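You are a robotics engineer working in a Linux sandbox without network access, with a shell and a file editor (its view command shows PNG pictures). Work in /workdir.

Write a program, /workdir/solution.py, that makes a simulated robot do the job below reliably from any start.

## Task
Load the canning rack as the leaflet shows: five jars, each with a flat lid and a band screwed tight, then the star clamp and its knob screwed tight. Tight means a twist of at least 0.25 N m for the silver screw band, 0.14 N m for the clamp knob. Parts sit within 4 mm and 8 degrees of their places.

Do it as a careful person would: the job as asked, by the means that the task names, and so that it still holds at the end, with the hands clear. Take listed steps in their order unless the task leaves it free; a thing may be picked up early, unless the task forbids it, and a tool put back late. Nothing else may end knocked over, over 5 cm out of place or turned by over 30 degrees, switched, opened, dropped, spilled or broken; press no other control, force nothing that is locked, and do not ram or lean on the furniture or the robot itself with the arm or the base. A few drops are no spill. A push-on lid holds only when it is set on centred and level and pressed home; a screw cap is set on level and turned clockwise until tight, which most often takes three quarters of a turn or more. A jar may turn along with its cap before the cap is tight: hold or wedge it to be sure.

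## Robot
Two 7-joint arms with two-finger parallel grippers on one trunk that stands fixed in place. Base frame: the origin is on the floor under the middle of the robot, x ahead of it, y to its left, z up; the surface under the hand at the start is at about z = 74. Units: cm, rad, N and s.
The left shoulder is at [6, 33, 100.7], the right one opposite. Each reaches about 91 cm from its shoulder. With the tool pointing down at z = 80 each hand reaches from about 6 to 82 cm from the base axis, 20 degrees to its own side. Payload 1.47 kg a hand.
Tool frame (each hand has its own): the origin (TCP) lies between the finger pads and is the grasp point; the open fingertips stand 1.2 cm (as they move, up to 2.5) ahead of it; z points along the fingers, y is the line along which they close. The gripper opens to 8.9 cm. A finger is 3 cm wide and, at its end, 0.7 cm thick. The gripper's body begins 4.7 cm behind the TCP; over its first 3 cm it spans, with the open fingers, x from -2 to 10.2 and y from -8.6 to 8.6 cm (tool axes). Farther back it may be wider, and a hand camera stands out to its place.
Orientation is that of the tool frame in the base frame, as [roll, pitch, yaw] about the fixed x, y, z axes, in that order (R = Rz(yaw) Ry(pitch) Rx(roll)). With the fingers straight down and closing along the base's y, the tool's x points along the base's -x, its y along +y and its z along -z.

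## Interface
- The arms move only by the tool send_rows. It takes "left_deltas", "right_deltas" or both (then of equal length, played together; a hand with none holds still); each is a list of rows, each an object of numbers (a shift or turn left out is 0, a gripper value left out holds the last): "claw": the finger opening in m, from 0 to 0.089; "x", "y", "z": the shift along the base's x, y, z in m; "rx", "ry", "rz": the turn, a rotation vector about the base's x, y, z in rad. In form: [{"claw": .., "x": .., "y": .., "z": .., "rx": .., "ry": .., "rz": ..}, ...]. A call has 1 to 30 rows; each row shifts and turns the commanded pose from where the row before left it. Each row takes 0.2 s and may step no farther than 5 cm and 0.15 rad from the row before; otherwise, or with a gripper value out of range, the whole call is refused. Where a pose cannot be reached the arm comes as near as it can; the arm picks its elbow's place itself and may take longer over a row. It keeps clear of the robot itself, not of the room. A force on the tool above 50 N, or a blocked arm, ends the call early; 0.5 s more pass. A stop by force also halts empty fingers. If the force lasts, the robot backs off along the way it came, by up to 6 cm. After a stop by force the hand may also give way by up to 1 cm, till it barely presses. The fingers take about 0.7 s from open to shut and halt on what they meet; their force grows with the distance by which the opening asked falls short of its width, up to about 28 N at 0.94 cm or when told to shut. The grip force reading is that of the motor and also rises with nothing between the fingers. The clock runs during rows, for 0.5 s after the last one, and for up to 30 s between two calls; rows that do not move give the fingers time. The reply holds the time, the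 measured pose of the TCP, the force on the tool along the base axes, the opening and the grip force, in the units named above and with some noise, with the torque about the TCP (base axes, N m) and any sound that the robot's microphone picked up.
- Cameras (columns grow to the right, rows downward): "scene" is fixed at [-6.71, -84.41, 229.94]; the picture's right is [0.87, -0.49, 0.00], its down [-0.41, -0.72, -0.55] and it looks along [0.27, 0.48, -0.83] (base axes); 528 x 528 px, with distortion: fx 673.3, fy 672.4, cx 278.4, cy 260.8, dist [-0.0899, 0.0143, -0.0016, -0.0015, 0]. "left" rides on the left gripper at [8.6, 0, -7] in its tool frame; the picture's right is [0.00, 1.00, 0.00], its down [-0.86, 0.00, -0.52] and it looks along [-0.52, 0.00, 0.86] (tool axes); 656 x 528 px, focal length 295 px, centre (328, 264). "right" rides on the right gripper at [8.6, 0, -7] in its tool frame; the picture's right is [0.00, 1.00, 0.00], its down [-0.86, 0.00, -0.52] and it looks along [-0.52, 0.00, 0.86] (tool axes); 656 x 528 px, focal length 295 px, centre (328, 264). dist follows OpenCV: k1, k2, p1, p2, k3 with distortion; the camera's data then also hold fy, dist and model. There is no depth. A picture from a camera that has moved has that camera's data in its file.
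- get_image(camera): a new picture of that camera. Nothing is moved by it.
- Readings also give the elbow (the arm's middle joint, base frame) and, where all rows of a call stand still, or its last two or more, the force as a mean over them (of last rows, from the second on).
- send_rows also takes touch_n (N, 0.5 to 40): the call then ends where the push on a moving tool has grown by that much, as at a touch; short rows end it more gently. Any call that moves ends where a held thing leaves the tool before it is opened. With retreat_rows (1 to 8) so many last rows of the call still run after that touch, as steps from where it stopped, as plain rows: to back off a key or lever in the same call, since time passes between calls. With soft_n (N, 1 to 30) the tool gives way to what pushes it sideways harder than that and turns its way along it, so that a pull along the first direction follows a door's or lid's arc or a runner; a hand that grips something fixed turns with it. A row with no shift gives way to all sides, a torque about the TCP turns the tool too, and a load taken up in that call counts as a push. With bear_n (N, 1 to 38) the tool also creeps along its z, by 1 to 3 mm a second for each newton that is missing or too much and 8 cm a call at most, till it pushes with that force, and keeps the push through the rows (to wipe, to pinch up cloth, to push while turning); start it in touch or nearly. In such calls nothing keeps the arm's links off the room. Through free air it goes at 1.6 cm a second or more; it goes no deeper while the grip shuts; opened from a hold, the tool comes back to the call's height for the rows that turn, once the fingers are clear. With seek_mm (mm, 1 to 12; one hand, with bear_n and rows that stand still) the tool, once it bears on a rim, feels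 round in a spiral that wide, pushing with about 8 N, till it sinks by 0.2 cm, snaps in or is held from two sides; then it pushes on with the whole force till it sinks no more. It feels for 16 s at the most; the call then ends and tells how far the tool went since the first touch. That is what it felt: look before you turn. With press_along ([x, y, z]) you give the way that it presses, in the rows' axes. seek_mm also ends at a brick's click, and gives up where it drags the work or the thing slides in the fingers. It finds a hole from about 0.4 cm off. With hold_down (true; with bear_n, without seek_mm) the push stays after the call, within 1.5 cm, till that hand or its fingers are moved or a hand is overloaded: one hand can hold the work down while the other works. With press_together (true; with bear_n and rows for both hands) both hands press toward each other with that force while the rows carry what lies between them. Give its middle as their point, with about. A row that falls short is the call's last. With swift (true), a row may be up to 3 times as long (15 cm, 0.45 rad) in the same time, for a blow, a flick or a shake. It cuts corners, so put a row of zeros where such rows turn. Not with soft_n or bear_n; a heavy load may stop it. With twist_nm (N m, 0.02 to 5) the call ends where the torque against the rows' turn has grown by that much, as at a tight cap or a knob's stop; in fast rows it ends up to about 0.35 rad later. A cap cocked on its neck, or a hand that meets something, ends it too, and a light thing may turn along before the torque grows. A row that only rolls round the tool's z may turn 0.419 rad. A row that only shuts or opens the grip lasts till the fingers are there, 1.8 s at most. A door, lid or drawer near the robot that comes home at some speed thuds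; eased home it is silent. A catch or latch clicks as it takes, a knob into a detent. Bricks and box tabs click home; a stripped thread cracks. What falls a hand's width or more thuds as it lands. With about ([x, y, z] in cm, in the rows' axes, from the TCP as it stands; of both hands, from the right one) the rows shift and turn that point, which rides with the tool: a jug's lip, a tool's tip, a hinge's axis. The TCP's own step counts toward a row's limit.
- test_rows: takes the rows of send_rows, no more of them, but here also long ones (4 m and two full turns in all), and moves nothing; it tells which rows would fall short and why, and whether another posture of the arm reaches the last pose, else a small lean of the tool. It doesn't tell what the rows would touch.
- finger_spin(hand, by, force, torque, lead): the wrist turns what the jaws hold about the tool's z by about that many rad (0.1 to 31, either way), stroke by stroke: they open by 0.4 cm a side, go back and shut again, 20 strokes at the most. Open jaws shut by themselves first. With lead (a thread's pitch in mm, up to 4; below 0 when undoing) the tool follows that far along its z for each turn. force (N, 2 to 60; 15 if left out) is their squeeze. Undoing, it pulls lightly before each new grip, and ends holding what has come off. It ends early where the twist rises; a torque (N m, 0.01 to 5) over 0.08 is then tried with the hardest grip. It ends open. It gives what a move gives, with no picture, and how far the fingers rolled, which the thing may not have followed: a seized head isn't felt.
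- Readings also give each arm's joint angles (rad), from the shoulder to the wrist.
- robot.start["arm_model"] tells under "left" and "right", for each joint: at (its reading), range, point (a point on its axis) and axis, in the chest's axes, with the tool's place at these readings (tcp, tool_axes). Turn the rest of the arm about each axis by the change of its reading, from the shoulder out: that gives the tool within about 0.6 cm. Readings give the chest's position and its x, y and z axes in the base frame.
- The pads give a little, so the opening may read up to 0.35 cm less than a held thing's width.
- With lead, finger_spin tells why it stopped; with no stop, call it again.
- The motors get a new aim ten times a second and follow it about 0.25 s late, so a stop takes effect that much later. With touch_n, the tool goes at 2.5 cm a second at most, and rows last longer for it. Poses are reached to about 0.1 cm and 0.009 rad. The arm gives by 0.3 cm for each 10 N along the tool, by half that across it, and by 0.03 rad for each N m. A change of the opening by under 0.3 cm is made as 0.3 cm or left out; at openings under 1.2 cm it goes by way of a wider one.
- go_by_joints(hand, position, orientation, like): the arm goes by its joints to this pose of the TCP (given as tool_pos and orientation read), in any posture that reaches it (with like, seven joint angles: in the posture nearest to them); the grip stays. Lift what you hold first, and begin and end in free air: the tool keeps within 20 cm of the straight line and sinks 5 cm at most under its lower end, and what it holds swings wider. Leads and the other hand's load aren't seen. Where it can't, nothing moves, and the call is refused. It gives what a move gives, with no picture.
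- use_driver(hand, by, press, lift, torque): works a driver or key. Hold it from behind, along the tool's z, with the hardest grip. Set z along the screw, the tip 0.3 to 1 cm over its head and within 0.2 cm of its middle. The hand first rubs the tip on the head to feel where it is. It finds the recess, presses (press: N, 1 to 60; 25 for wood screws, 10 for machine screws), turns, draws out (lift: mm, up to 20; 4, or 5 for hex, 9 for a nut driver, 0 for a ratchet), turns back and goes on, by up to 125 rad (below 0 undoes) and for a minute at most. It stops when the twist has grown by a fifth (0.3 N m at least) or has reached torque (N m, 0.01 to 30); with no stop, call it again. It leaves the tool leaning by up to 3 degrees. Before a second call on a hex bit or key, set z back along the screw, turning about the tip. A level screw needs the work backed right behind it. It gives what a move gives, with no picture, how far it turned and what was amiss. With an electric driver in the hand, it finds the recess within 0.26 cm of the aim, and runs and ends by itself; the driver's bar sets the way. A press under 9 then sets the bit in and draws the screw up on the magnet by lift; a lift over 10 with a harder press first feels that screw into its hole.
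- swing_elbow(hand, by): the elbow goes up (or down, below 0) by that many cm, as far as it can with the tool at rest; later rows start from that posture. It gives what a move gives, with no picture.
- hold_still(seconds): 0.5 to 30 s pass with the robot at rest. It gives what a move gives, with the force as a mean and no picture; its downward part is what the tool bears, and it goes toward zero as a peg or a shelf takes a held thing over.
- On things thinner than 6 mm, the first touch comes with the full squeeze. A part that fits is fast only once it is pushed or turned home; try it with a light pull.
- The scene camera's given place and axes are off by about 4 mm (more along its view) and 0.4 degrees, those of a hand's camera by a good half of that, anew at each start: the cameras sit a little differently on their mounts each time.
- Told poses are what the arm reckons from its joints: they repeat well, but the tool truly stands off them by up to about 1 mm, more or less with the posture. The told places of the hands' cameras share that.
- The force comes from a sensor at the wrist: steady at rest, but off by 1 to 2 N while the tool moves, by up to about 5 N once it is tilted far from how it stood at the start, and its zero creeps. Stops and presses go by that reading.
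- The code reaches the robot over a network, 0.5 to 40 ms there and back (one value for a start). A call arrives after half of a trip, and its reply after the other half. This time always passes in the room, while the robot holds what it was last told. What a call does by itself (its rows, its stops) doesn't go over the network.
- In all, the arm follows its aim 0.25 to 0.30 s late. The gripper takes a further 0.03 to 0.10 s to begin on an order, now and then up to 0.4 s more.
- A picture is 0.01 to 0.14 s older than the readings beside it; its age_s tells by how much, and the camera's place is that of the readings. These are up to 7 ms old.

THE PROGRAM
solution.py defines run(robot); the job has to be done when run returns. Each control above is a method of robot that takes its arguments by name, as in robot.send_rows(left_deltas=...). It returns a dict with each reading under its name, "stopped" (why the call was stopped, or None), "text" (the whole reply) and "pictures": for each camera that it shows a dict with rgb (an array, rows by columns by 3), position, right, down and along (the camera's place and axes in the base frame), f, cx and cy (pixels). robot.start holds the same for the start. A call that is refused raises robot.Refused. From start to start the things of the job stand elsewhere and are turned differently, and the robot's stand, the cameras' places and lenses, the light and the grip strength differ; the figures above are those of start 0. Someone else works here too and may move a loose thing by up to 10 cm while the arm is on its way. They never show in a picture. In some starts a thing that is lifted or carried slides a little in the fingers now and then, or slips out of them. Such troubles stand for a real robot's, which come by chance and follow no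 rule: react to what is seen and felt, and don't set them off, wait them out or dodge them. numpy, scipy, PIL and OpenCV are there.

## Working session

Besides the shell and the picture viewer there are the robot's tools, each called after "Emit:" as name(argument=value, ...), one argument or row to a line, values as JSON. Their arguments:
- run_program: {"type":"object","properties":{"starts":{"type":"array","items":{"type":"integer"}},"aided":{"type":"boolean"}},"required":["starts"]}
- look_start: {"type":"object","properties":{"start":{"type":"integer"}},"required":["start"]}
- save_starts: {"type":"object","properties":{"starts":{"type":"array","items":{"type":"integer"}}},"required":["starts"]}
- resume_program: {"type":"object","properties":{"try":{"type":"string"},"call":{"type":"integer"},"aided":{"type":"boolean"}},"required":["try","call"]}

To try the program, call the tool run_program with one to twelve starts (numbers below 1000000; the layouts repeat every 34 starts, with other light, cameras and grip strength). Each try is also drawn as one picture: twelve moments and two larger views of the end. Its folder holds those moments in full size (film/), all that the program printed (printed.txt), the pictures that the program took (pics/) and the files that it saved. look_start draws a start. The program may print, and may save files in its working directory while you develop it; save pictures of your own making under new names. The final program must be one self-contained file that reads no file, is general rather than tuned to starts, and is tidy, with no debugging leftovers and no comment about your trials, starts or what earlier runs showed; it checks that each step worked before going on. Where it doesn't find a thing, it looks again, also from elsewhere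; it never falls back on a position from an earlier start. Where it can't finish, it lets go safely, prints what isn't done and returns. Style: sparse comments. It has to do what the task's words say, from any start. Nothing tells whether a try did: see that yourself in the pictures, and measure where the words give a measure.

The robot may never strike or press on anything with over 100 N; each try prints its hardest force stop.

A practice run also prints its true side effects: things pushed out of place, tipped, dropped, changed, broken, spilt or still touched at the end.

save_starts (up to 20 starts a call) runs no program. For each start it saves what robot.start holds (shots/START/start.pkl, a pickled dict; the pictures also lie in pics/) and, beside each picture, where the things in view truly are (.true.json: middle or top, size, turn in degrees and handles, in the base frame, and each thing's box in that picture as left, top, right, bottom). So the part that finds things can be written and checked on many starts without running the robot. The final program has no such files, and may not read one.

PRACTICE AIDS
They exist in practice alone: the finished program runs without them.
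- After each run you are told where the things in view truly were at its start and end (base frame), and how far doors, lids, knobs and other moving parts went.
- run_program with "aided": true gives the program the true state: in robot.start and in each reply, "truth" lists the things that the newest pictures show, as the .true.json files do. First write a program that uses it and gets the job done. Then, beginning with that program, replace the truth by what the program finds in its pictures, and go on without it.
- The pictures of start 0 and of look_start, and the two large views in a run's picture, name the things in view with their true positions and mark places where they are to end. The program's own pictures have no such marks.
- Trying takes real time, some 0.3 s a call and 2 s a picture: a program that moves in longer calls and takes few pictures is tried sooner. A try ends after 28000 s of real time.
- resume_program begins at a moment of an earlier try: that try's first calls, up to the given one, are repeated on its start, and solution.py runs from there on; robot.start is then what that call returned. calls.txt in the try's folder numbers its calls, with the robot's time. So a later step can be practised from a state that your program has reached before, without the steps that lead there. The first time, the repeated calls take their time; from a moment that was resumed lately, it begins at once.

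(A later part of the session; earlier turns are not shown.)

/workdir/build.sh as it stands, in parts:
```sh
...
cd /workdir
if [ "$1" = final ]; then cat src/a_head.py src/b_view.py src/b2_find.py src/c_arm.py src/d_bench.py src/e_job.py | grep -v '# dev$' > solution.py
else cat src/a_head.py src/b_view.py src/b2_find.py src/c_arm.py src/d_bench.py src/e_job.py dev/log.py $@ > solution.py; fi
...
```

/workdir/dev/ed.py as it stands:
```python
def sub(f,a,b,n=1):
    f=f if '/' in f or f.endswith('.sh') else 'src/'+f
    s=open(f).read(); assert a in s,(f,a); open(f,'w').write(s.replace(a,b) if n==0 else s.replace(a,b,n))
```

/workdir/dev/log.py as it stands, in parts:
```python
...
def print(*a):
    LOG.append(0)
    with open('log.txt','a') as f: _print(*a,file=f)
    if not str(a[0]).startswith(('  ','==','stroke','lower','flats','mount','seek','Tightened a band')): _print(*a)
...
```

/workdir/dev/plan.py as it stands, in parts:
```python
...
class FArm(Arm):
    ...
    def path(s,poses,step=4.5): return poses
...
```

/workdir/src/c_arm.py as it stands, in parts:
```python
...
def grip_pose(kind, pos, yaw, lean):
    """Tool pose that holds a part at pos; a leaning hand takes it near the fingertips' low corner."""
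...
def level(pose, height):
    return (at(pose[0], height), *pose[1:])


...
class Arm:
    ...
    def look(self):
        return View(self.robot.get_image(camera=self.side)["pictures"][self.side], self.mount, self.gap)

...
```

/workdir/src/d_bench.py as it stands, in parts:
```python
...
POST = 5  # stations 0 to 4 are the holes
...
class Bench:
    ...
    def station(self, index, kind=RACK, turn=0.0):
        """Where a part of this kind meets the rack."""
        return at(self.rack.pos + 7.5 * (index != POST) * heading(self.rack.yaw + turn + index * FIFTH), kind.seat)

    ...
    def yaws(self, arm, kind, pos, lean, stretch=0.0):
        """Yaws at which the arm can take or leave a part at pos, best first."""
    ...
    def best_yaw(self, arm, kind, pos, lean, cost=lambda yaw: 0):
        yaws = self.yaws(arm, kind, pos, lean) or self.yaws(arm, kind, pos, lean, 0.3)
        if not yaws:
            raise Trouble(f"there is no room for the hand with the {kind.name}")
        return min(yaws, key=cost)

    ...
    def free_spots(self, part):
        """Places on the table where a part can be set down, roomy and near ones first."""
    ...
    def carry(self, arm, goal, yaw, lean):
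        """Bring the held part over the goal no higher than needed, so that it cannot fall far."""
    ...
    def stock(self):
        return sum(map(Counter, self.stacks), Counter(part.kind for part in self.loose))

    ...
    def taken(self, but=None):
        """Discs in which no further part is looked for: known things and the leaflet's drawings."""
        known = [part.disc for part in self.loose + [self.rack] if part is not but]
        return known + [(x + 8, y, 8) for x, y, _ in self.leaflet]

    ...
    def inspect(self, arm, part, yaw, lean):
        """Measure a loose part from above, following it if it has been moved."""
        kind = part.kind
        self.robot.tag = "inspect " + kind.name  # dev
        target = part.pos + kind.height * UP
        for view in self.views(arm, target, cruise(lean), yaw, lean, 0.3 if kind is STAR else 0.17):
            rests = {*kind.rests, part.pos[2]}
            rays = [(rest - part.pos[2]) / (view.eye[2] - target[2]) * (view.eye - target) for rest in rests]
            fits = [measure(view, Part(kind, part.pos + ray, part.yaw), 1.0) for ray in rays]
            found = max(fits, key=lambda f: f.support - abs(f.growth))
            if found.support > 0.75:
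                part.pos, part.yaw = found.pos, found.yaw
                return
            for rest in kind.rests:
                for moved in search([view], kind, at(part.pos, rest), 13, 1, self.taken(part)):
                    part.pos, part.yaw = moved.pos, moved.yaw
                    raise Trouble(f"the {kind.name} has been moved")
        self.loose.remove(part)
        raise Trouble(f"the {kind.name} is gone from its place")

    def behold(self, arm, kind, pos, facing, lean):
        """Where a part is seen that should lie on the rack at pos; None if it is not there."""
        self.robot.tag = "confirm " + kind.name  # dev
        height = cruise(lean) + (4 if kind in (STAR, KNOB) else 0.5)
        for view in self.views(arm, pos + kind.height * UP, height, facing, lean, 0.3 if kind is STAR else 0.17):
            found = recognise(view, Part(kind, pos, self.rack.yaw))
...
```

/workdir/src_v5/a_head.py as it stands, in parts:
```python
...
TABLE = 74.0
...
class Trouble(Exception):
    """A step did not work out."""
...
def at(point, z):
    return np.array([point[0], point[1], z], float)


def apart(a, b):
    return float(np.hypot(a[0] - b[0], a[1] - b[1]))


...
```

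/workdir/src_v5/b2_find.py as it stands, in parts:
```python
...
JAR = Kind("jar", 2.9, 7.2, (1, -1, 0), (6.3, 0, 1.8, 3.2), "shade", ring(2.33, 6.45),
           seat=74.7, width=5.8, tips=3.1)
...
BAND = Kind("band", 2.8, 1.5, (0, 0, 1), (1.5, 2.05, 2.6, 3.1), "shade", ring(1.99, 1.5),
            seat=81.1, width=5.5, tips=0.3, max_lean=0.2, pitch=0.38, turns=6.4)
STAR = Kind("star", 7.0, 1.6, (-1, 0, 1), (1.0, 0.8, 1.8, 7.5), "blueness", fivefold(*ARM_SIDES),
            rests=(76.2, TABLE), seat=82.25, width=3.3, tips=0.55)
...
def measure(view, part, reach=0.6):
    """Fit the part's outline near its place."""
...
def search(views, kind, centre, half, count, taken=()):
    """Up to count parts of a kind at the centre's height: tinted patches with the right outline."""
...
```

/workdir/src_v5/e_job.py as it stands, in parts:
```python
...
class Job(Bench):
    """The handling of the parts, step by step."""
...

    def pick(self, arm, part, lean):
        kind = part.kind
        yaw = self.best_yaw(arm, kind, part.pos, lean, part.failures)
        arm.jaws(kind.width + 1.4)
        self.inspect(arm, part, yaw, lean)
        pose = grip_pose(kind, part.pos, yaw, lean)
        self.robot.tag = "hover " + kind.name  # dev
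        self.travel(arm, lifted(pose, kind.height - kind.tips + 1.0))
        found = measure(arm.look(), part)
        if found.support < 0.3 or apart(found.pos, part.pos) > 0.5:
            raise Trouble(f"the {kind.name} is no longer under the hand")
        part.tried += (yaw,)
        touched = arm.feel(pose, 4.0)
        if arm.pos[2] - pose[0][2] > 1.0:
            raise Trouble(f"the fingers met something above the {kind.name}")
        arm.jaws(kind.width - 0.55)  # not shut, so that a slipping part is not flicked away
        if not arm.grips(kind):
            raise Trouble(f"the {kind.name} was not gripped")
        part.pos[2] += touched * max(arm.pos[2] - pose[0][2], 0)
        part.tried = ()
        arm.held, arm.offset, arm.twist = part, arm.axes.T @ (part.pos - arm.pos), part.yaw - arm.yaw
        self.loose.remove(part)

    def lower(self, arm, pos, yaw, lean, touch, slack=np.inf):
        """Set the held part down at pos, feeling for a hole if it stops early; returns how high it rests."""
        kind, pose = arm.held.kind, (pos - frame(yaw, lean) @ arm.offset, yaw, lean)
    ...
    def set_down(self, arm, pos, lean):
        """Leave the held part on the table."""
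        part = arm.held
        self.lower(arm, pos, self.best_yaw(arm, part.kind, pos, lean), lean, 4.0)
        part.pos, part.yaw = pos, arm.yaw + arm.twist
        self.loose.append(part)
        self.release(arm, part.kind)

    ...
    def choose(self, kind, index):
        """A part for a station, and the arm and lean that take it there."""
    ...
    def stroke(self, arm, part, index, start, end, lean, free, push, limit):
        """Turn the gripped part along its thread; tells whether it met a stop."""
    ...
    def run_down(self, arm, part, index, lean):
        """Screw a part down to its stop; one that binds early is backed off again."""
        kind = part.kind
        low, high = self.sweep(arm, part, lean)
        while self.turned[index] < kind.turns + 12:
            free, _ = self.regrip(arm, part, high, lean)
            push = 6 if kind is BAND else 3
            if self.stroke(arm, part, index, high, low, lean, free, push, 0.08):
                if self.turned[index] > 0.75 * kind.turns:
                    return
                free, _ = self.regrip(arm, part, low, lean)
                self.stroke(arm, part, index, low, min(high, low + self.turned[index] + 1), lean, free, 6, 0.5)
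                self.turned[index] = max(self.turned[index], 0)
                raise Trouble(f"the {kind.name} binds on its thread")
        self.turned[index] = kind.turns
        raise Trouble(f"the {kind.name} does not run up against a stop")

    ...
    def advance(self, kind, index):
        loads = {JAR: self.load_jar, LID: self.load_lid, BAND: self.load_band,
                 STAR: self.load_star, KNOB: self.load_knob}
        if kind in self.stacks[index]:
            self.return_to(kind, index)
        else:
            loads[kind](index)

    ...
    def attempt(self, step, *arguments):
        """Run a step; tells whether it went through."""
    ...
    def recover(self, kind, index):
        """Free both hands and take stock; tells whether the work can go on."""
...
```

```bash
cd /workdir && python - <<'E'
import sys; sys.path.insert(0,'dev')
from ed import sub
sub('e_job.py','''            push = 6 if kind is BAND else 3
            if self.stroke(arm, part, index, high, low, lean, free, push, 0.08):
                if self.turned[index] > 0.75 * kind.turns:
                    return
                free, _''','''            before = self.turned[index]
            stopped = self.stroke(arm, part, index, high, low, lean, free, 6 if kind is BAND else 3, 0.08)
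            if stopped and self.turned[index] > 0.75 * kind.turns:
                return
            if stopped and self.turned[index] < before + 0.6:
                free, _''')
sub('e_job.py','"""Screw a part down to its stop; one that binds early is backed off again."""','"""Screw a part down to its stop; one that sticks fast on the way is backed off again."""')
sub('d_bench.py','''        """Measure a loose part from above, following it if it has been moved."""
        kind = part.kind
''','''        """Measure a loose part from above, following it if it has been moved; tells whether it lies level."""
        kind, rough = part.kind, []
''')
sub('d_bench.py','''                part.pos, part.yaw = found.pos, found.yaw
                return
            for rest in kind.rests:
                for moved in search([view], kind, at(part.pos, rest), 13, 1, self.taken(part)):
                    part.pos, part.yaw = moved.pos, moved.yaw
                    raise Trouble(f"the {kind.name} has been moved")
        self.loose.remove(part)
        raise Trouble(f"the {kind.name} is gone from its place")
''','''                part.pos, part.yaw = found.pos, found.yaw
                return True
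            rough += [found] * int(found.support > 0.4)
            for rest in kind.rests:
                for moved in search([view], kind, at(part.pos, rest), 13, 1, self.taken(part)):
                    if apart(moved.pos, part.pos) > 1.0:
                        part.pos, part.yaw = moved.pos, moved.yaw
                        raise Trouble(f"the {kind.name} has been moved")
        if len(rough) < 2:
            self.loose.remove(part)
            raise Trouble(f"the {kind.name} is gone from its place")
        part.pos = np.median([found.pos for found in rough], axis=0)
        return False
''')
sub('e_job.py','''    def pick(self, arm, part, lean):
        kind = part.kind
''','''    def pick(self, arm, part, lean):
        """Take a loose part; one that may lie tilted is felt for, and has to be laid flat first."""
        kind = part.kind
''')
sub('e_job.py','''        self.inspect(arm, part, yaw, lean)
        pose = grip_pose(kind, part.pos, yaw, lean)
''','''        doubt = 0.0 if self.inspect(arm, part, yaw, lean) and not part.tried else 2.0
        part.pos[2] = max(part.pos[2] - doubt / 2, TABLE)
        pose = grip_pose(kind, part.pos, yaw, lean)
''')
sub('e_job.py','''kind.height - kind.tips + 1.0))
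        found = measure(arm.look(), part)
        if found.support < 0.3 or apart(found.pos, part.pos) > 0.5:
''','''kind.height - kind.tips + 1.0 + doubt))
        found = measure(arm.look(), part)
        if not doubt and (found.support < 0.3 or apart(found.pos, part.pos) > 0.5):
''')
sub('e_job.py','''        if arm.pos[2] - pose[0][2] > 1.0:
''','''        if arm.pos[2] - pose[0][2] > 1.0 + doubt:
''')
sub('e_job.py','''part.yaw - arm.yaw
        self.loose.remove(part)
''','''part.yaw - arm.yaw
        self.loose.remove(part)
        if doubt:
            raise Trouble(f"the {kind.name} may be tilted in the hand")
''')
E
cat > dev/drops.py <<'E'
# ---- forced drops
import random
DROP={'at':None}
_send=Arm.send
def send(s,rows,**o):
    if s.held and DROP['at'] is not None and s.gap<s.held.kind.width+0.4:
        for i,r in enumerate(rows):
            d=100*np.hypot(r.get('x',0),r.get('y',0)); DROP['at']-=d
            if DROP['at']<0 and d>0.01:
                DROP['at']=None; w=s.held.kind.width; k=max(i-1,0)
                rows=[dict(r) for r in rows[:i+2]]; rows[k]['claw']=(w+0.8)/100
                _send(s,rows); _send(s,[{}]); _send(s,[{'claw':(w-1.2)/100}])
                s.robot.tag='after drop'; s.look()
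                return 'forced drop'
    return _send(s,rows,**o)
Arm.send=send
def brief(R,kind):
    n={'star':'clamp'}.get(kind.name,kind.name)
    return [(t['centre'],t['tilt']) for t in R.truth if t['name'].endswith(n) and (t['tilt']>3)]
def drun(s):
    random.seed(int(abs(s.arms[0].pos).sum()*1000)+SEED)
    if not s.attempt(s.prepare): return
    def relay(kind,index):
        part,arm,lean=s.choose(kind,index); s.pick(arm,part,lean)
        if DROP['at'] is not None: s.carry(arm,s.station(index,kind),s.best_yaw(arm,kind,s.station(index,kind),lean),lean)
        part.pos=arm.pos; s.set_down(arm,next(p for p in s.free_spots(part) if s.yaws(arm,kind,p,lean)),lean)
    for kind,index in PLAN(s):
        lo,hi=RANGE.get(kind.name,(None,None))
        DROP['at']=d=None if lo is None else random.uniform(lo,hi)
        print('==',kind.name,index); msgs=[]; ok=False; tilt=None
        for n in range(7):
            try:
                relay(kind,index) if kind in (STAR,) else s.advance(kind,index)
                ok=True; break
            except (Trouble,s.robot.Refused) as t:
                msgs.append(str(t).replace('the ','')[:34]); print('  Trouble:',t)
                if not s.recover(kind,index): break
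                if tilt is None and 'forced' in str(t): tilt=brief(s.robot,kind)
        if d is not None or msgs: print('DROP',kind.name,'%.0f'%(d or 0),'ok' if ok else 'FAILED',s.robot.n,tilt or '',[m for m in msgs if 'arm did not' not in m][:7 if ok else 3])
        DROP['at']=None
        if not ok:
            s.seen[kind]=s.stock()[kind]; s.unseen=0
            if kind is JAR: return
Job.run=drun
SEED=0
PLAN=lambda s:[(STAR,POST)]+s.steps[:10]
RANGE={'star':(1,12),'lid':(0,22)}
E
./build.sh dev/drops.py
```

```text
1365 solution.py
```

Emit:
run_program(
  starts=[0,1,4,5,10,12,15,16,19,22,26,27],
  aided=true,
)

```text
start 0: the program ran to its end; ended at 1103 s after 726 calls; force stops 0; side effects: none; picture: runs/037_start0/film.png
truly, at the start (base frame, cm): round canning rack middle [52.4, 8.0, 79.6], turned -91.0 degrees; open strawberry jam jar middle [44.1, 34.3, 77.6], turned -109.0 degrees; flat gold lid middle [60.3, -11.8, 76.0], turned -83.0 degrees; open strawberry jam jar middle [35.1, 16.6, 77.6], turned 43.0 degrees; flat gold lid middle [61.3, -19.9, 76.0], turned -83.0 degrees; open strawberry jam jar middle [33.3, 40.4, 77.6], turned -31.0 degrees; flat gold lid middle [62.3, -28.1, 76.0], turned -83.0 degrees; open strawberry jam jar middle [44.0, 45.1, 77.6], turned 13.0 degrees; flat gold lid middle [53.0, -16.8, 76.0], turned -83.0 degrees; open strawberry jam jar middle [47.8, 57.0, 77.6], turned 97.0 degrees; flat gold lid middle [54.0, -24.9, 76.0], turned -83.0 degrees; blue star clamp middle [70.9, 37.2, 77.0], turned -63.0 degrees; silver screw band middle [32.9, 7.7, 74.7], turned 11.0 degrees; silver screw band middle [33.8, -1.5, 74.7], turned 65.0 degrees; silver screw band middle [42.8, -24.4, 74.7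], turned 98.0 degrees; silver screw band middle [42.1, -38.0, 74.7], turned -27.0 degrees
truly, at the end (base frame, cm): round canning rack middle [52.4, 8.0, 79.6], turned -91.0 degrees; open strawberry jam jar middle [54.5, 0.8, 78.3], turned -145.0 degrees; flat gold lid middle [44.2, -3.1, 74.2], turned -139.0 degrees; open strawberry jam jar middle [59.8, 7.8, 78.3], turned 47.0 degrees; flat gold lid middle [55.1, -15.6, 76.0], turned -74.0 degrees; open strawberry jam jar middle [46.1, 3.7, 78.3], turned -77.0 degrees; flat gold lid middle [57.7, -23.4, 76.0], turned -74.0 degrees; flat gold lid middle [46.4, -13.7, 76.0], turned -75.0 degrees; open strawberry jam jar middle [46.4, 12.5, 78.3], turned 92.0 degrees; flat gold lid middle [48.9, -21.7, 76.0], turned -74.0 degrees; blue star clamp middle [56.5, 48.3, 74.8], turned -55.0 degrees; silver screw band middle [32.9, 7.7, 74.7], turned 11.0 degrees; silver screw band middle [33.8, -1.5, 74.7], turned 65.0 degrees; silver screw band middle [42.1, -24.5, 74.7], turned 103.0 degrees; silver screw band middle [42.1, -38.0, 74.7], turned -27.0 degrees; silver screw band middle [38.8, -11.8, 74.7], turned -67.0 degrees
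DROP star 8 ok 107 [([64.8, 37.8, 75.4], 5)] []
DROP lid 13 FAILED 334 [([49.3, -8.4, 74.9], 22)] ['lid is no longer under hand', 'lid is no longer under hand', 'lid was not gripped']
DROP lid 4 FAILED 432  ['lid was not gripped', 'lid was not gripped', 'lid was not gripped']
DROP lid 22 FAILED 530  ['lid was not gripped', 'lid was not gripped', 'lid was not gripped']
DROP lid 16 FAILED 628  ['lid was not gripped', 'lid was not gripped', 'lid was not gripped']
DROP lid 4 FAILED 726  ['lid was not gripped', 'lid was not gripped', 'lid was not gripped']

start 1: the program ran to its end; ended at 174 s after 105 calls; force stops 0; side effects: cr star is still touched; picture: runs/037_start1/film.png
truly, at the start (base frame, cm): round canning rack middle [49.2, 10.1, 79.6], turned 90.0 degrees; open strawberry jam jar middle [37.7, 31.7, 77.6], turned 174.0 degrees; flat gold lid middle [64.4, -8.3, 76.0], turned -94.0 degrees; open strawberry jam jar middle [67.9, 15.8, 77.6], turned -95.0 degrees; flat gold lid middle [63.8, -16.4, 76.0], turned -94.0 degrees; open strawberry jam jar middle [40.3, 43.0, 77.6], turned 159.0 degrees; flat gold lid middle [63.3, -24.6, 76.0], turned -94.0 degrees; open strawberry jam jar middle [45.7, 31.3, 77.6], turned -87.0 degrees; flat gold lid middle [56.3, -11.8, 76.0], turned -94.0 degrees; open strawberry jam jar middle [43.8, 54.3, 77.6], turned -58.0 degrees; flat gold lid middle [55.8, -20.0, 76.0], turned -94.0 degrees; blue star clamp middle [61.8, 39.4, 77.0], turned -50.0 degrees; silver screw band middle [45.2, -26.8, 74.7], turned -153.0 degrees; silver screw band middle [43.0, -36.1, 74.7], turned 63.0 degrees; silver screw band middle [33.7, -25.3, 74.7], turned 109.0 degrees; silver screw band middle [38.8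, -6.7, 74.7], turned -104.0 degrees
truly, at the end (base frame, cm): round canning rack middle [49.2, 10.1, 79.6], turned 90.0 degrees; open strawberry jam jar middle [37.7, 31.7, 77.6], turned 174.0 degrees; flat gold lid middle [64.4, -8.3, 76.0], turned -94.0 degrees; flat gold lid middle [63.8, -16.4, 76.0], turned -94.0 degrees; open strawberry jam jar middle [40.3, 43.0, 77.6], turned 159.0 degrees; flat gold lid middle [63.3, -24.6, 76.0], turned -94.0 degrees; open strawberry jam jar middle [45.7, 31.3, 77.6], turned -87.0 degrees; flat gold lid middle [56.3, -11.8, 76.0], turned -94.0 degrees; open strawberry jam jar middle [43.8, 54.3, 77.6], turned -58.0 degrees; flat gold lid middle [55.8, -20.0, 76.0], turned -94.0 degrees; blue star clamp middle [61.8, 39.3, 77.0], turned -51.0 degrees; silver screw band middle [45.2, -26.8, 74.7], turned -153.0 degrees; silver screw band middle [43.0, -36.1, 74.7], turned 63.0 degrees; silver screw band middle [33.7, -25.3, 74.7], turned 109.0 degrees; silver screw band middle [38.8, -6.7, 74.7], turned -104.0 degrees; silver screw band middle [44.3, -16.3, 74.7], turned 93.0 degrees
EXC StopIteration() [('drun', 1351), ('relay', 1344)]

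start 4: the program ran to its end; ended at 1271 s after 763 calls; force stops 0; side effects: none; picture: runs/037_start4/film.png
truly, at the start (base frame, cm): round canning rack middle [51.7, 8.4, 79.6], turned -89.0 degrees; open strawberry jam jar middle [43.3, 25.2, 77.6], turned 156.0 degrees; flat gold lid middle [68.4, -9.5, 76.0], turned -86.0 degrees; open strawberry jam jar middle [45.4, 37.1, 77.6], turned -71.0 degrees; flat gold lid middle [68.9, -17.6, 76.0], turned -86.0 degrees; open strawberry jam jar middle [39.2, 61.3, 77.6], turned 140.0 degrees; flat gold lid middle [69.5, -25.8, 76.0], turned -86.0 degrees; open strawberry jam jar middle [75.8, 20.6, 77.6], turned -174.0 degrees; flat gold lid middle [60.9, -14.1, 76.0], turned -86.0 degrees; open strawberry jam jar middle [45.2, 46.9, 77.6], turned 144.0 degrees; flat gold lid middle [61.4, -22.2, 76.0], turned -86.0 degrees; blue star clamp middle [66.8, 40.2, 77.0], turned -89.0 degrees; silver screw band middle [48.2, -11.5, 74.7], turned -100.0 degrees; silver screw band middle [59.3, -36.6, 74.7], turned -149.0 degrees; silver screw band middle [49.6, -28.2, 74.7], turned 13.0 degrees; silver screw band middle [51.0, -20.2, 74.7], turned -85.0 degrees
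truly, at the end (base frame, cm): round canning rack middle [51.7, 8.4, 79.6], turned -89.0 degrees; open strawberry jam jar middle [59.2, 8.7, 78.3], turned 143.0 degrees; flat gold lid middle [54.2, 15.6, 82.0], turned -57.0 degrees; open strawberry jam jar middle [54.3, 1.4, 78.3], turned -139.0 degrees; flat gold lid middle [53.5, -10.9, 74.2], turned -122.0 degrees; open strawberry jam jar middle [45.8, 3.9, 78.3], turned 75.0 degrees; flat gold lid middle [45.8, 3.8, 81.8], turned -15.0 degrees; open strawberry jam jar middle [45.5, 12.7, 78.3], turned 123.0 degrees; flat gold lid middle [59.2, 8.7, 81.8], turned -26.0 degrees; open strawberry jam jar middle [53.9, 15.7, 78.3], turned 82.0 degrees; flat gold lid middle [45.5, 12.6, 81.8], turned -50.0 degrees; blue star clamp middle [64.5, 24.4, 74.8], turned -48.0 degrees; silver screw band middle [48.0, -11.6, 74.7], turned -101.0 degrees; silver screw band middle [59.3, -36.6, 74.7], turned -149.0 degrees; silver screw band middle [49.6, -28.2, 74.7], turned 13.0 degrees; silver screw band middle [51.0, -20.2, 74.7], turned -85.0 degrees
DROP star 5 ok 144 [([63.8, 37.3, 75.4], 5)] []
DROP jar 0 ok 223  ['jar has been moved']
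DROP lid 14 ok 313  []
DROP lid 8 ok 427 [([54.2, 15.6, 82.0], 5)] ['fingers met something above lid', 'lid was not gripped', 'lid may be tilted in hand']
Not in sight: lid
DROP lid 17 ok 543 [([54.2, 15.6, 82.0], 5), ([53.5, -10.9, 74.2], 180)] ['a lid is nowhere to be seen']
Not in sight: lid
Not in sight: lid
DROP lid 17 FAILED 745 [([54.2, 15.6, 82.0], 5), ([53.5, -10.9, 74.2], 180), ([62.9, -16.0, 75.6], 19)] ['a lid is nowhere to be seen', 'a lid is nowhere to be seen', 'fingers met something above lid']
DROP lid 15 ok 763  []

start 5: the program ran to its end; ended at 176 s after 103 calls; force stops 0; side effects: cr star is still touched; picture: runs/037_start5/film.png
truly, at the start (base frame, cm): round canning rack middle [52.1, 9.5, 79.6], turned -91.0 degrees; open strawberry jam jar middle [35.8, 24.9, 77.6], turned -81.0 degrees; flat gold lid middle [62.3, -10.3, 76.0], turned -90.0 degrees; open strawberry jam jar middle [41.7, 43.2, 77.6], turned -157.0 degrees; flat gold lid middle [62.3, -18.5, 76.0], turned -90.0 degrees; open strawberry jam jar middle [32.4, 50.1, 77.6], turned 79.0 degrees; flat gold lid middle [62.3, -26.7, 76.0], turned -90.0 degrees; open strawberry jam jar middle [37.3, 33.6, 77.6], turned -93.0 degrees; flat gold lid middle [54.5, -14.4, 76.0], turned -90.0 degrees; open strawberry jam jar middle [44.0, 57.8, 77.6], turned -88.0 degrees; flat gold lid middle [54.5, -22.6, 76.0], turned -90.0 degrees; blue star clamp middle [61.4, 42.0, 77.0], turned -22.0 degrees; silver screw band middle [35.8, 13.0, 74.7], turned 166.0 degrees; silver screw band middle [35.8, -26.0, 74.7], turned -10.0 degrees; silver screw band middle [44.3, -21.9, 74.7], turned -155.0 degrees; silver screw band middle [39.9, -10.9, 74.7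], turned -106.0 degrees
truly, at the end (base frame, cm): round canning rack middle [52.1, 9.5, 79.6], turned -91.0 degrees; flat gold lid middle [62.3, -10.3, 76.0], turned -90.0 degrees; open strawberry jam jar middle [41.7, 43.2, 77.6], turned -157.0 degrees; flat gold lid middle [62.3, -18.5, 76.0], turned -90.0 degrees; flat gold lid middle [62.3, -26.7, 76.0], turned -90.0 degrees; open strawberry jam jar middle [37.3, 33.6, 77.6], turned -93.0 degrees; flat gold lid middle [54.5, -14.4, 76.0], turned -90.0 degrees; open strawberry jam jar middle [44.0, 57.8, 77.6], turned -88.0 degrees; flat gold lid middle [54.5, -22.6, 76.0], turned -90.0 degrees; blue star clamp middle [61.3, 41.8, 77.0], turned -27.0 degrees; silver screw band middle [35.8, 13.0, 74.7], turned 166.0 degrees; silver screw band middle [35.8, -26.0, 74.7], turned -10.0 degrees; silver screw band middle [44.3, -21.9, 74.7], turned -155.0 degrees; silver screw band middle [39.9, -10.9, 74.7], turned -106.0 degrees; silver screw band middle [42.0, -41.1, 74.7], turned 165.0 degrees; clamp knob middle [56.3, 29.3, 75.1], turned 49.0 degrees
EXC StopIteration() [('drun', 1351), ('relay', 1344)]

start 10: the program ran to its end; ended at 1849 s after 1041 calls; force stops 0; side effects: none; picture: runs/037_start10/film.png
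truly, at the start (base frame, cm): round canning rack middle [55.5, 10.0, 79.6], turned -90.0 degrees; open strawberry jam jar middle [48.1, 26.7, 77.6], turned -132.0 degrees; flat gold lid middle [67.4, -9.5, 76.0], turned -90.0 degrees; open strawberry jam jar middle [36.9, 33.5, 77.6], turned 118.0 degrees; flat gold lid middle [67.3, -17.7, 76.0], turned -90.0 degrees; open strawberry jam jar middle [42.1, 58.4, 77.6], turned 152.0 degrees; flat gold lid middle [67.3, -25.9, 76.0], turned -90.0 degrees; open strawberry jam jar middle [39.6, 17.7, 77.6], turned -88.0 degrees; flat gold lid middle [59.5, -13.6, 76.0], turned -90.0 degrees; open strawberry jam jar middle [46.8, 41.2, 77.6], turned 89.0 degrees; flat gold lid middle [59.5, -21.8, 76.0], turned -90.0 degrees; blue star clamp middle [65.8, 33.6, 77.0], turned -64.0 degrees; silver screw band middle [40.3, -7.5, 74.7], turned 13.0 degrees; silver screw band middle [53.2, -40.9, 74.7], turned 42.0 degrees; silver screw band middle [39.9, -19.5, 74.7], turned 132.0 degrees; silver screw band middle [43.6, -29.6, 74.7], turned 177.0 degrees
truly, at the end (base frame, cm): round canning rack middle [58.0, 15.2, 79.6], turned -91.0 degrees; open strawberry jam jar middle [65.5, 15.2, 78.3], turned -123.0 degrees; flat gold lid middle [51.9, 19.8, 81.8], turned -78.0 degrees; open strawberry jam jar middle [51.8, 10.9, 78.3], turned 91.0 degrees; flat gold lid middle [60.3, 8.1, 81.8], turned -107.0 degrees; open strawberry jam jar middle [51.9, 19.8, 78.3], turned 141.0 degrees; flat gold lid middle [51.8, 11.0, 81.8], turned -27.0 degrees; open strawberry jam jar middle [60.3, 8.1, 78.3], turned -87.0 degrees; flat gold lid middle [60.4, 22.4, 81.8], turned -33.0 degrees; open strawberry jam jar middle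 [60.4, 22.4, 78.3], turned 34.0 degrees; flat gold lid middle [65.5, 15.3, 81.8], turned -59.0 degrees; blue star clamp middle [65.3, 31.2, 77.3], turned -66.0 degrees; silver screw band middle [40.3, -7.5, 74.7], turned 13.0 degrees; silver screw band middle [53.2, -40.9, 74.7], turned 42.0 degrees; silver screw band middle [39.9, -19.5, 74.7], turned 132.0 degrees; silver screw band middle [43.6, -29.6, 74.7], turned 177.0 degrees
Not in sight: star
Not in sight: star
Not in sight: star
Not in sight: star
Not in sight: star
Not in sight: star
DROP star 7 FAILED 368 [([65.6, 30.1, 77.0], 22)] ['a star is nowhere to be seen', 'a star is nowhere to be seen', 'a star is nowhere to be seen']
DROP jar 0 ok 517  ['jar did not go into its hole', 'jar did not go into its hole', 'jar did not go into its hole', 'jar did not go into its hole']
DROP lid 17 ok 617  []
DROP lid 16 ok 703  ['lid did not get through to its pla']
DROP lid 3 ok 795 [([66.8, 5.1, 74.9], 24)] ['lid may be tilted in hand']
DROP lid 8 ok 926  ['fingers met something above lid', 'lid was not gripped', 'lid may be tilted in hand']
DROP lid 15 ok 1041 [([61.9, -15.6, 75.4], 11)] ['fingers met something above lid', 'lid was not gripped', 'lid may be tilted in hand']

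start 12: the program ran to its end; ended at 1136 s after 752 calls; force stops 0; side effects: none; picture: runs/037_start12/film.png
truly, at the start (base frame, cm): round canning rack middle [56.0, 9.3, 79.6], turned -87.0 degrees; open strawberry jam jar middle [49.2, 27.8, 77.6], turned -65.0 degrees; flat gold lid middle [70.6, -9.9, 76.0], turned -91.0 degrees; open strawberry jam jar middle [40.1, 37.2, 77.6], turned 65.0 degrees; flat gold lid middle [70.5, -18.1, 76.0], turned -91.0 degrees; open strawberry jam jar middle [41.7, 55.4, 77.6], turned 80.0 degrees; flat gold lid middle [70.4, -26.3, 76.0], turned -91.0 degrees; open strawberry jam jar middle [40.2, 26.4, 77.6], turned -170.0 degrees; flat gold lid middle [62.7, -13.9, 76.0], turned -91.0 degrees; open strawberry jam jar middle [48.6, 46.2, 77.6], turned 28.0 degrees; flat gold lid middle [62.7, -22.1, 76.0], turned -91.0 degrees; blue star clamp middle [64.0, 42.0, 77.0], turned -49.0 degrees; silver screw band middle [38.0, -7.0, 74.7], turned -110.0 degrees; silver screw band middle [48.7, -8.9, 74.7], turned -167.0 degrees; silver screw band middle [40.4, -21.2, 74.7], turned -100.0 degrees; silver screw band middle [52.7, -20.5, 74.7], turned 19.0 degrees
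truly, at the end (base frame, cm): round canning rack middle [56.0, 9.3, 79.6], turned -87.0 degrees; open strawberry jam jar middle [63.4, 9.6, 78.3], turned -80.0 degrees; flat gold lid middle [58.0, 16.6, 81.8], turned -118.0 degrees; open strawberry jam jar middle [58.0, 16.6, 78.3], turned 22.0 degrees; flat gold lid middle [49.8, 13.4, 81.8], turned -68.0 degrees; open strawberry jam jar middle [49.7, 13.3, 78.3], turned 76.0 degrees; flat gold lid middle [50.2, 4.6, 81.8], turned -54.0 degrees; open strawberry jam jar middle [58.6, 2.3, 78.3], turned -138.0 degrees; flat gold lid middle [63.4, 9.6, 81.8], turned -28.0 degrees; open strawberry jam jar middle [50.2, 4.6, 78.3], turned -14.0 degrees; flat gold lid middle [58.6, 2.4, 81.8], turned -51.0 degrees; blue star clamp middle [64.2, 35.8, 75.4], turned -45.0 degrees; silver screw band middle [38.0, -7.0, 74.7], turned -110.0 degrees; silver screw band middle [48.7, -8.9, 74.7], turned -167.0 degrees; silver screw band middle [40.4, -21.2, 74.7], turned -100.0 degrees; silver screw band middle [52.7, -20.5, 74.7], turned 19.0 degrees
DROP star 9 FAILED 187 [([64.5, 36.0, 76.1], 13)] ['star is no longer under hand', 'star is no longer under hand', 'star is no longer under hand']
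DROP jar 0 ok 266  []
DROP lid 18 ok 433  ['lid was not gripped', 'lid was not gripped', 'lid may be tilted in hand']
DROP lid 4 ok 553 [([62.5, -10.8, 75.4], 11)] ['lid was not gripped', 'lid was not gripped', 'lid may be tilted in hand']
DROP lid 1 ok 620  []
DROP lid 3 ok 686  []
DROP lid 5 ok 752  []

start 15: the program ran to its end; ended at 163 s after 104 calls; force stops 0; side effects: cr star is still touched; picture: runs/037_start15/film.png
truly, at the start (base frame, cm): round canning rack middle [55.5, 5.0, 79.6], turned -90.0 degrees; open strawberry jam jar middle [39.5, -0.2, 77.6], turned -108.0 degrees; flat gold lid middle [67.5, -14.2, 76.0], turned -91.0 degrees; open strawberry jam jar middle [45.5, 35.0, 77.6], turned -65.0 degrees; flat gold lid middle [67.4, -22.4, 76.0], turned -91.0 degrees; open strawberry jam jar middle [39.2, 19.3, 77.6], turned -79.0 degrees; flat gold lid middle [67.3, -30.6, 76.0], turned -91.0 degrees; open strawberry jam jar middle [44.8, 49.9, 77.6], turned -141.0 degrees; flat gold lid middle [59.7, -18.2, 76.0], turned -91.0 degrees; open strawberry jam jar middle [49.2, 23.8, 77.6], turned 150.0 degrees; flat gold lid middle [59.6, -26.4, 76.0], turned -91.0 degrees; blue star clamp middle [60.0, 40.3, 77.0], turned -74.0 degrees; silver screw band middle [37.8, -12.6, 74.7], turned -135.0 degrees; silver screw band middle [50.6, -23.5, 74.7], turned -91.0 degrees; silver screw band middle [49.9, -35.8, 74.7], turned 84.0 degrees; silver screw band middle [48.6, -14.9, 74.7], turned 126.0 degrees
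truly, at the end (base frame, cm): round canning rack middle [60.1, 12.9, 79.6], turned -91.0 degrees; open strawberry jam jar middle [39.5, -0.2, 77.6], turned -108.0 degrees; flat gold lid middle [67.5, -14.2, 76.0], turned -91.0 degrees; open strawberry jam jar middle [45.5, 35.0, 77.6], turned -65.0 degrees; flat gold lid middle [67.4, -22.4, 76.0], turned -91.0 degrees; open strawberry jam jar middle [39.2, 19.3, 77.6], turned -79.0 degrees; flat gold lid middle [67.3, -30.6, 76.0], turned -91.0 degrees; open strawberry jam jar middle [44.8, 49.9, 77.6], turned -141.0 degrees; flat gold lid middle [59.7, -18.2, 76.0], turned -91.0 degrees; open strawberry jam jar middle [49.2, 23.8, 77.6], turned 150.0 degrees; flat gold lid middle [59.6, -26.4, 76.0], turned -91.0 degrees; blue star clamp middle [60.1, 40.3, 77.0], turned -71.0 degrees; silver screw band middle [37.8, -12.6, 74.7], turned -135.0 degrees; silver screw band middle [50.6, -23.5, 74.7], turned -91.0 degrees; silver screw band middle [49.9, -35.8, 74.7], turned 84.0 degrees; silver screw band middle [48.6, -14.9, 74.7], turned 126.0 degrees
EXC StopIteration() [('drun', 1351), ('relay', 1344)]

start 16: the program ran to its end; ended at 1142 s after 777 calls; force stops 0; side effects: none; picture: runs/037_start16/film.png
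truly, at the start (base frame, cm): round canning rack middle [46.9, 14.6, 79.6], turned -85.0 degrees; open strawberry jam jar middle [36.3, 33.6, 77.6], turned -84.0 degrees; flat gold lid middle [62.9, -4.8, 76.0], turned -92.0 degrees; open strawberry jam jar middle [33.2, 63.5, 77.6], turned 34.0 degrees; flat gold lid middle [62.6, -13.0, 76.0], turned -92.0 degrees; open strawberry jam jar middle [36.2, 45.3, 77.6], turned 96.0 degrees; flat gold lid middle [62.4, -21.2, 76.0], turned -92.0 degrees; open strawberry jam jar middle [45.4, 42.4, 77.6], turned -87.0 degrees; flat gold lid middle [55.0, -8.7, 76.0], turned -92.0 degrees; open strawberry jam jar middle [55.6, 63.9, 77.6], turned -164.0 degrees; flat gold lid middle [54.7, -16.9, 76.0], turned -92.0 degrees; blue star clamp middle [60.0, 47.1, 77.0], turned -59.0 degrees; silver screw band middle [41.6, -20.1, 74.7], turned 65.0 degrees; silver screw band middle [34.4, -9.5, 74.7], turned -87.0 degrees; silver screw band middle [47.1, -34.4, 74.7], turned -146.0 degrees; silver screw band middle [44.6, -7.3, 74.7], turned -122.0 degrees
truly, at the end (base frame, cm): round canning rack middle [46.9, 14.6, 79.6], turned -85.0 degrees; open strawberry jam jar middle [54.3, 15.3, 78.3], turned -118.0 degrees; flat gold lid middle [48.5, 21.9, 81.8], turned -169.0 degrees; open strawberry jam jar middle [41.2, 9.8, 78.3], turned -36.0 degrees; flat gold lid middle [66.5, -7.2, 76.0], turned -103.0 degrees; open strawberry jam jar middle [48.5, 21.9, 78.3], turned 36.0 degrees; flat gold lid middle [64.6, -15.2, 76.0], turned -103.0 degrees; open strawberry jam jar middle [49.9, 7.7, 78.3], turned -130.0 degrees; flat gold lid middle [61.3, 9.5, 74.2], turned -43.0 degrees; open strawberry jam jar middle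 [40.4, 18.5, 78.3], turned -167.0 degrees; flat gold lid middle [57.9, -9.4, 76.0], turned -103.0 degrees; blue star clamp middle [60.6, 30.2, 74.8], turned -75.0 degrees; silver screw band middle [41.6, -20.1, 74.7], turned 65.0 degrees; silver screw band middle [34.4, -9.5, 74.7], turned -87.0 degrees; silver screw band middle [47.1, -34.4, 74.7], turned -146.0 degrees; silver screw band middle [44.6, -7.3, 74.7], turned -122.0 degrees
DROP star 9 ok 137 [([58.4, 41.2, 75.4], 5)] ['star is no longer under hand']
Trouble: the jar did not get through to its place
Trouble: the jar did not get through to its place
DROP jar 0 ok 226  ['jar did not get through to its pla']
DROP lid 22 ok 359  []
DROP lid 13 FAILED 491  ['lid did not get through to its pla', 'lid was not gripped', 'lid was not gripped']
DROP lid 8 FAILED 589  ['lid was not gripped', 'lid was not gripped', 'lid was not gripped']
DROP lid 18 FAILED 685  ['lid was not gripped', 'lid was not gripped', 'lid was not gripped']
DROP lid 2 FAILED 777  ['lid was not gripped', 'lid was not gripped', 'lid was not gripped']

start 19: the program ran to its end; ended at 1416 s after 879 calls; force stops 0; side effects: none; picture: runs/037_start19/film.png
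truly, at the start (base frame, cm): round canning rack middle [56.8, 15.0, 79.6], turned -87.0 degrees; open strawberry jam jar middle [39.5, 32.1, 77.6], turned 99.0 degrees; flat gold lid middle [69.2, -4.8, 76.0], turned -88.0 degrees; open strawberry jam jar middle [42.3, 48.2, 77.6], turned 70.0 degrees; flat gold lid middle [69.4, -13.0, 76.0], turned -88.0 degrees; open strawberry jam jar middle [46.0, 60.8, 77.6], turned -40.0 degrees; flat gold lid middle [69.6, -21.2, 76.0], turned -88.0 degrees; open strawberry jam jar middle [73.5, 23.0, 77.6], turned -7.0 degrees; flat gold lid middle [61.5, -9.1, 76.0], turned -88.0 degrees; open strawberry jam jar middle [49.1, 33.4, 77.6], turned -11.0 degrees; flat gold lid middle [61.7, -17.3, 76.0], turned -88.0 degrees; blue star clamp middle [66.4, 41.7, 77.0], turned -71.0 degrees; silver screw band middle [44.2, -4.9, 74.7], turned -5.0 degrees; silver screw band middle [50.0, -18.9, 74.7], turned 122.0 degrees; silver screw band middle [39.8, 14.0, 74.7], turned -155.0 degrees; silver screw band middle [70.9, -32.3, 74.7], turned -54.0 degrees
truly, at the end (base frame, cm): round canning rack middle [56.8, 15.0, 79.6], turned -87.0 degrees; open strawberry jam jar middle [58.6, 22.2, 78.3], turned 59.0 degrees; flat gold lid middle [64.3, 15.4, 81.8], turned -78.0 degrees; open strawberry jam jar middle [51.0, 10.2, 78.3], turned 26.0 degrees; flat gold lid middle [59.6, 8.0, 81.8], turned -114.0 degrees; open strawberry jam jar middle [50.4, 19.0, 78.3], turned -49.0 degrees; flat gold lid middle [51.1, 10.2, 81.8], turned 35.0 degrees; open strawberry jam jar middle [64.4, 15.4, 78.3], turned -21.0 degrees; flat gold lid middle [58.6, 22.2, 81.8], turned -58.0 degrees; open strawberry jam jar middle [59.6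, 8.0, 78.3], turned -37.0 degrees; flat gold lid middle [50.5, 18.9, 81.8], turned -72.0 degrees; blue star clamp middle [67.2, 37.0, 76.1], turned -49.0 degrees; silver screw band middle [44.2, -4.9, 74.7], turned -5.0 degrees; silver screw band middle [50.0, -18.9, 74.7], turned 122.0 degrees; silver screw band middle [39.8, 14.0, 74.7], turned -155.0 degrees; silver screw band middle [70.9, -32.3, 74.7], turned -54.0 degrees
DROP star 7 FAILED 261 [([66.5, 36.9, 76.3], 14)] ['star is no longer under hand', 'star was not gripped', 'star may be tilted in hand']
DROP lid 2 ok 426  []
DROP lid 12 ok 507  ['lid did not get through to its pla']
DROP lid 19 ok 643  ['lid was not gripped', 'lid may be tilted in hand', 'lid is no longer under hand', 'lid has been moved']
DROP lid 17 ok 797  ['fingers met something above lid', 'lid was not gripped', 'lid was not gripped', 'lid may be tilted in hand', 'lid has been moved']
DROP lid 1 ok 879  []

start 22: the program ran to its end; ended at 208 s after 125 calls; force stops 0; side effects: cr star is still touched; picture: runs/037_start22/film.png
truly, at the start (base frame, cm): round canning rack middle [56.1, 9.3, 79.6], turned -105.0 degrees; open strawberry jam jar middle [35.4, 7.7, 77.6], turned 44.0 degrees; flat gold lid middle [62.3, -10.3, 76.0], turned -90.0 degrees; open strawberry jam jar middle [36.1, 29.7, 77.6], turned 38.0 degrees; flat gold lid middle [62.3, -18.5, 76.0], turned -90.0 degrees; open strawberry jam jar middle [35.4, 45.2, 77.6], turned -44.0 degrees; flat gold lid middle [62.3, -26.7, 76.0], turned -90.0 degrees; open strawberry jam jar middle [47.2, 60.8, 77.6], turned -100.0 degrees; flat gold lid middle [54.5, -14.4, 76.0], turned -90.0 degrees; open strawberry jam jar middle [45.2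, 30.0, 77.6], turned 173.0 degrees; flat gold lid middle [54.5, -22.6, 76.0], turned -90.0 degrees; blue star clamp middle [59.4, 35.8, 77.0], turned -48.0 degrees; silver screw band middle [41.0, -11.4, 74.7], turned 117.0 degrees; silver screw band middle [72.1, -29.9, 74.7], turned 62.0 degrees; silver screw band middle [34.7, -2.0, 74.7], turned -34.0 degrees; silver screw band middle [53.5, -39.0, 74.7], turned 85.0 degrees
truly, at the end (base frame, cm): round canning rack middle [56.1, 9.3, 79.6], turned -105.0 degrees; open strawberry jam jar middle [35.4, 7.7, 77.6], turned 44.0 degrees; flat gold lid middle [62.3, -10.3, 76.0], turned -90.0 degrees; open strawberry jam jar middle [36.1, 29.7, 77.6], turned 38.0 degrees; flat gold lid middle [62.3, -18.5, 76.0], turned -90.0 degrees; open strawberry jam jar middle [35.4, 45.2, 77.6], turned -44.0 degrees; flat gold lid middle [62.3, -26.7, 76.0], turned -90.0 degrees; flat gold lid middle [54.5, -14.4, 76.0], turned -90.0 degrees; open strawberry jam jar middle [45.2, 30.0, 77.6], turned 173.0 degrees; flat gold lid middle [54.5, -22.6, 76.0], turned -90.0 degrees; blue star clamp middle [59.3, 29.0, 75.4], turned -41.0 degrees; silver screw band middle [41.0, -11.4, 74.7], turned 117.0 degrees; silver screw band middle [72.1, -29.9, 74.7], turned 62.0 degrees; silver screw band middle [34.7, -2.0, 74.7], turned -34.0 degrees; silver screw band middle [53.5, -39.0, 74.7], turned 85.0 degrees; silver screw band middle [44.0, -29.7, 74.7], turned -63.0 degrees
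EXC StopIteration() [('drun', 1351), ('relay', 1344)]

start 26: the program ran to its end; ended at 1744 s after 1056 calls; force stops 0; side effects: none; picture: runs/037_start26/film.png
truly, at the start (base frame, cm): round canning rack middle [59.4, 26.0, 79.6], turned 91.0 degrees; open strawberry jam jar middle [41.4, 33.4, 77.6], turned -18.0 degrees; flat gold lid middle [74.9, -1.4, 76.0], turned -94.0 degrees; open strawberry jam jar middle [45.7, 45.0, 77.6], turned -63.0 degrees; flat gold lid middle [74.4, -9.6, 76.0], turned -94.0 degrees; open strawberry jam jar middle [49.6, 68.0, 77.6], turned 99.0 degrees; flat gold lid middle [73.9, -17.8, 76.0], turned -94.0 degrees; open strawberry jam jar middle [55.6, 44.8, 77.6], turned -90.0 degrees; flat gold lid middle [66.9, -5.1, 76.0], turned -94.0 degrees; open strawberry jam jar middle [52.6, 59.0, 77.6], turned 23.0 degrees; flat gold lid middle [66.4, -13.2, 76.0], turned -94.0 degrees; blue star clamp middle [76.2, 46.8, 77.0], turned -79.0 degrees; silver screw band middle [41.9, 8.0, 74.7], turned 139.0 degrees; silver screw band middle [45.4, -9.9, 74.7], turned -76.0 degrees; silver screw band middle [56.1, -20.0, 74.7], turned -117.0 degrees; silver screw band middle [52.8, 6.6, 74.7], turned -152.0 degrees
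truly, at the end (base frame, cm): round canning rack middle [59.4, 26.0, 79.6], turned 91.0 degrees; open strawberry jam jar middle [65.4, 30.4, 78.3], turned -21.0 degrees; flat gold lid middle [65.5, 21.7, 81.8], turned 2.0 degrees; open strawberry jam jar middle [57.2, 18.9, 78.3], turned -72.0 degrees; flat gold lid middle [51.8, 25.8, 81.8], turned -126.0 degrees; open strawberry jam jar middle [51.8, 25.8, 78.3], turned 3.0 degrees; flat gold lid middle [57.1, 18.9, 81.8], turned -75.0 degrees; open strawberry jam jar middle [65.5, 21.7, 78.3], turned -114.0 degrees; flat gold lid middle [65.4, 30.5, 81.8], turned -101.0 degrees; open strawberry jam jar middle [57.0, 33.2, 78.3], turned -35.0 degrees; flat gold lid middle [57.0, 33.2, 81.8], turned -70.0 degrees; blue star clamp middle [72.1, 37.6, 76.2], turned -94.0 degrees; silver screw band middle [41.9, 8.0, 74.7], turned 139.0 degrees; silver screw band middle [45.4, -9.9, 74.7], turned -76.0 degrees; silver screw band middle [56.1, -20.0, 74.7], turned -117.0 degrees; silver screw band middle [52.8, 6.6, 74.7], turned -152.0 degrees
Not in sight: star
Not in sight: star
Not in sight: star
Not in sight: star
Not in sight: star
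Not in sight: star
DROP star 12 FAILED 368  ['star did not get through to its pl', 'a star is nowhere to be seen', 'a star is nowhere to be seen']
DROP lid 10 ok 566  ['lid was not gripped', 'lid may be tilted in hand']
DROP lid 19 ok 650  []
DROP lid 13 ok 789  ['lid was not gripped', 'lid was not gripped', 'lid was not gripped', 'lid may be tilted in hand']
DROP lid 18 ok 909  ['lid was not gripped', 'lid may be tilted in hand']
DROP lid 10 ok 1056 [([71.5, -9.7, 75.3], 10)] []

start 27: the program ran to its end; ended at 1503 s after 993 calls; force stops 0; side effects: none; picture: runs/037_start27/film.png
truly, at the start (base frame, cm): round canning rack middle [58.3, 2.8, 79.6], turned -93.0 degrees; open strawberry jam jar middle [40.2, 18.6, 77.6], turned -68.0 degrees; flat gold lid middle [68.9, -17.2, 76.0], turned -94.0 degrees; open strawberry jam jar middle [41.5, 34.0, 77.6], turned 172.0 degrees; flat gold lid middle [68.2, -25.3, 76.0], turned -94.0 degrees; open strawberry jam jar middle [46.9, 52.4, 77.6], turned -3.0 degrees; flat gold lid middle [67.6, -33.5, 76.0], turned -94.0 degrees; open strawberry jam jar middle [53.6, 19.5, 77.6], turned -76.0 degrees; flat gold lid middle [60.8, -20.7, 76.0], turned -94.0 degrees; open strawberry jam jar middle [49.7, 29.9, 77.6], turned -88.0 degrees; flat gold lid middle [60.2, -28.8, 76.0], turned -94.0 degrees; blue star clamp middle [67.0, 38.5, 77.0], turned -51.0 degrees; silver screw band middle [40.4, -13.5, 74.7], turned -152.0 degrees; silver screw band middle [37.3, -1.1, 74.7], turned -13.0 degrees; silver screw band middle [49.2, -44.0, 74.7], turned 49.0 degrees; silver screw band middle [50.6, -18.4, 74.7], turned 95.0 degrees
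truly, at the end (base frame, cm): round canning rack middle [58.3, 2.8, 79.6], turned -93.0 degrees; open strawberry jam jar middle [60.3, -4.3, 78.3], turned -80.0 degrees; flat gold lid middle [47.2, -10.1, 74.2], turned -83.0 degrees; open strawberry jam jar middle [52.0, -1.3, 78.3], turned 139.0 degrees; flat gold lid middle [63.9, -22.2, 76.0], turned -80.0 degrees; open strawberry jam jar middle [52.4, 7.6, 78.3], turned -4.0 degrees; flat gold lid middle [65.3, -30.2, 76.0], turned -81.0 degrees; open strawberry jam jar middle [65.8, 2.4, 78.3], turned -87.0 degrees; flat gold lid middle [55.5, -19.4, 76.0], turned -80.0 degrees; flat gold lid middle [56.9, -27.5, 76.0], turned -81.0 degrees; blue star clamp middle [67.9, 34.6, 76.5], turned -54.0 degrees; silver screw band middle [40.4, -13.5, 74.7], turned -152.0 degrees; silver screw band middle [37.3, -1.1, 74.7], turned -13.0 degrees; silver screw band middle [49.2, -44.0, 74.7], turned 49.0 degrees; silver screw band middle [47.4, -15.3, 74.7], turned 57.0 degrees; silver screw band middle [45.8, -29.6, 74.7], turned -108.0 degrees
Not in sight: star
Not in sight: star
Not in sight: star
Not in sight: star
Not in sight: star
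Not in sight: star
DROP star 6 FAILED 367 [([67.9, 34.6, 76.5], 16)] ['a star is nowhere to be seen', 'a star is nowhere to be seen', 'a star is nowhere to be seen']
Not in sight: star
DROP lid 18 FAILED 601  ['lid was not gripped', 'lid was not gripped', 'lid was not gripped']
DROP lid 15 FAILED 699  ['lid was not gripped', 'lid was not gripped', 'lid was not gripped']
DROP lid 0 FAILED 797  ['lid was not gripped', 'lid was not gripped', 'lid was not gripped']
DROP lid 10 FAILED 895  ['lid was not gripped', 'lid was not gripped', 'lid was not gripped']
DROP lid 19 FAILED 993  ['lid was not gripped', 'lid was not gripped', 'lid was not gripped']
```

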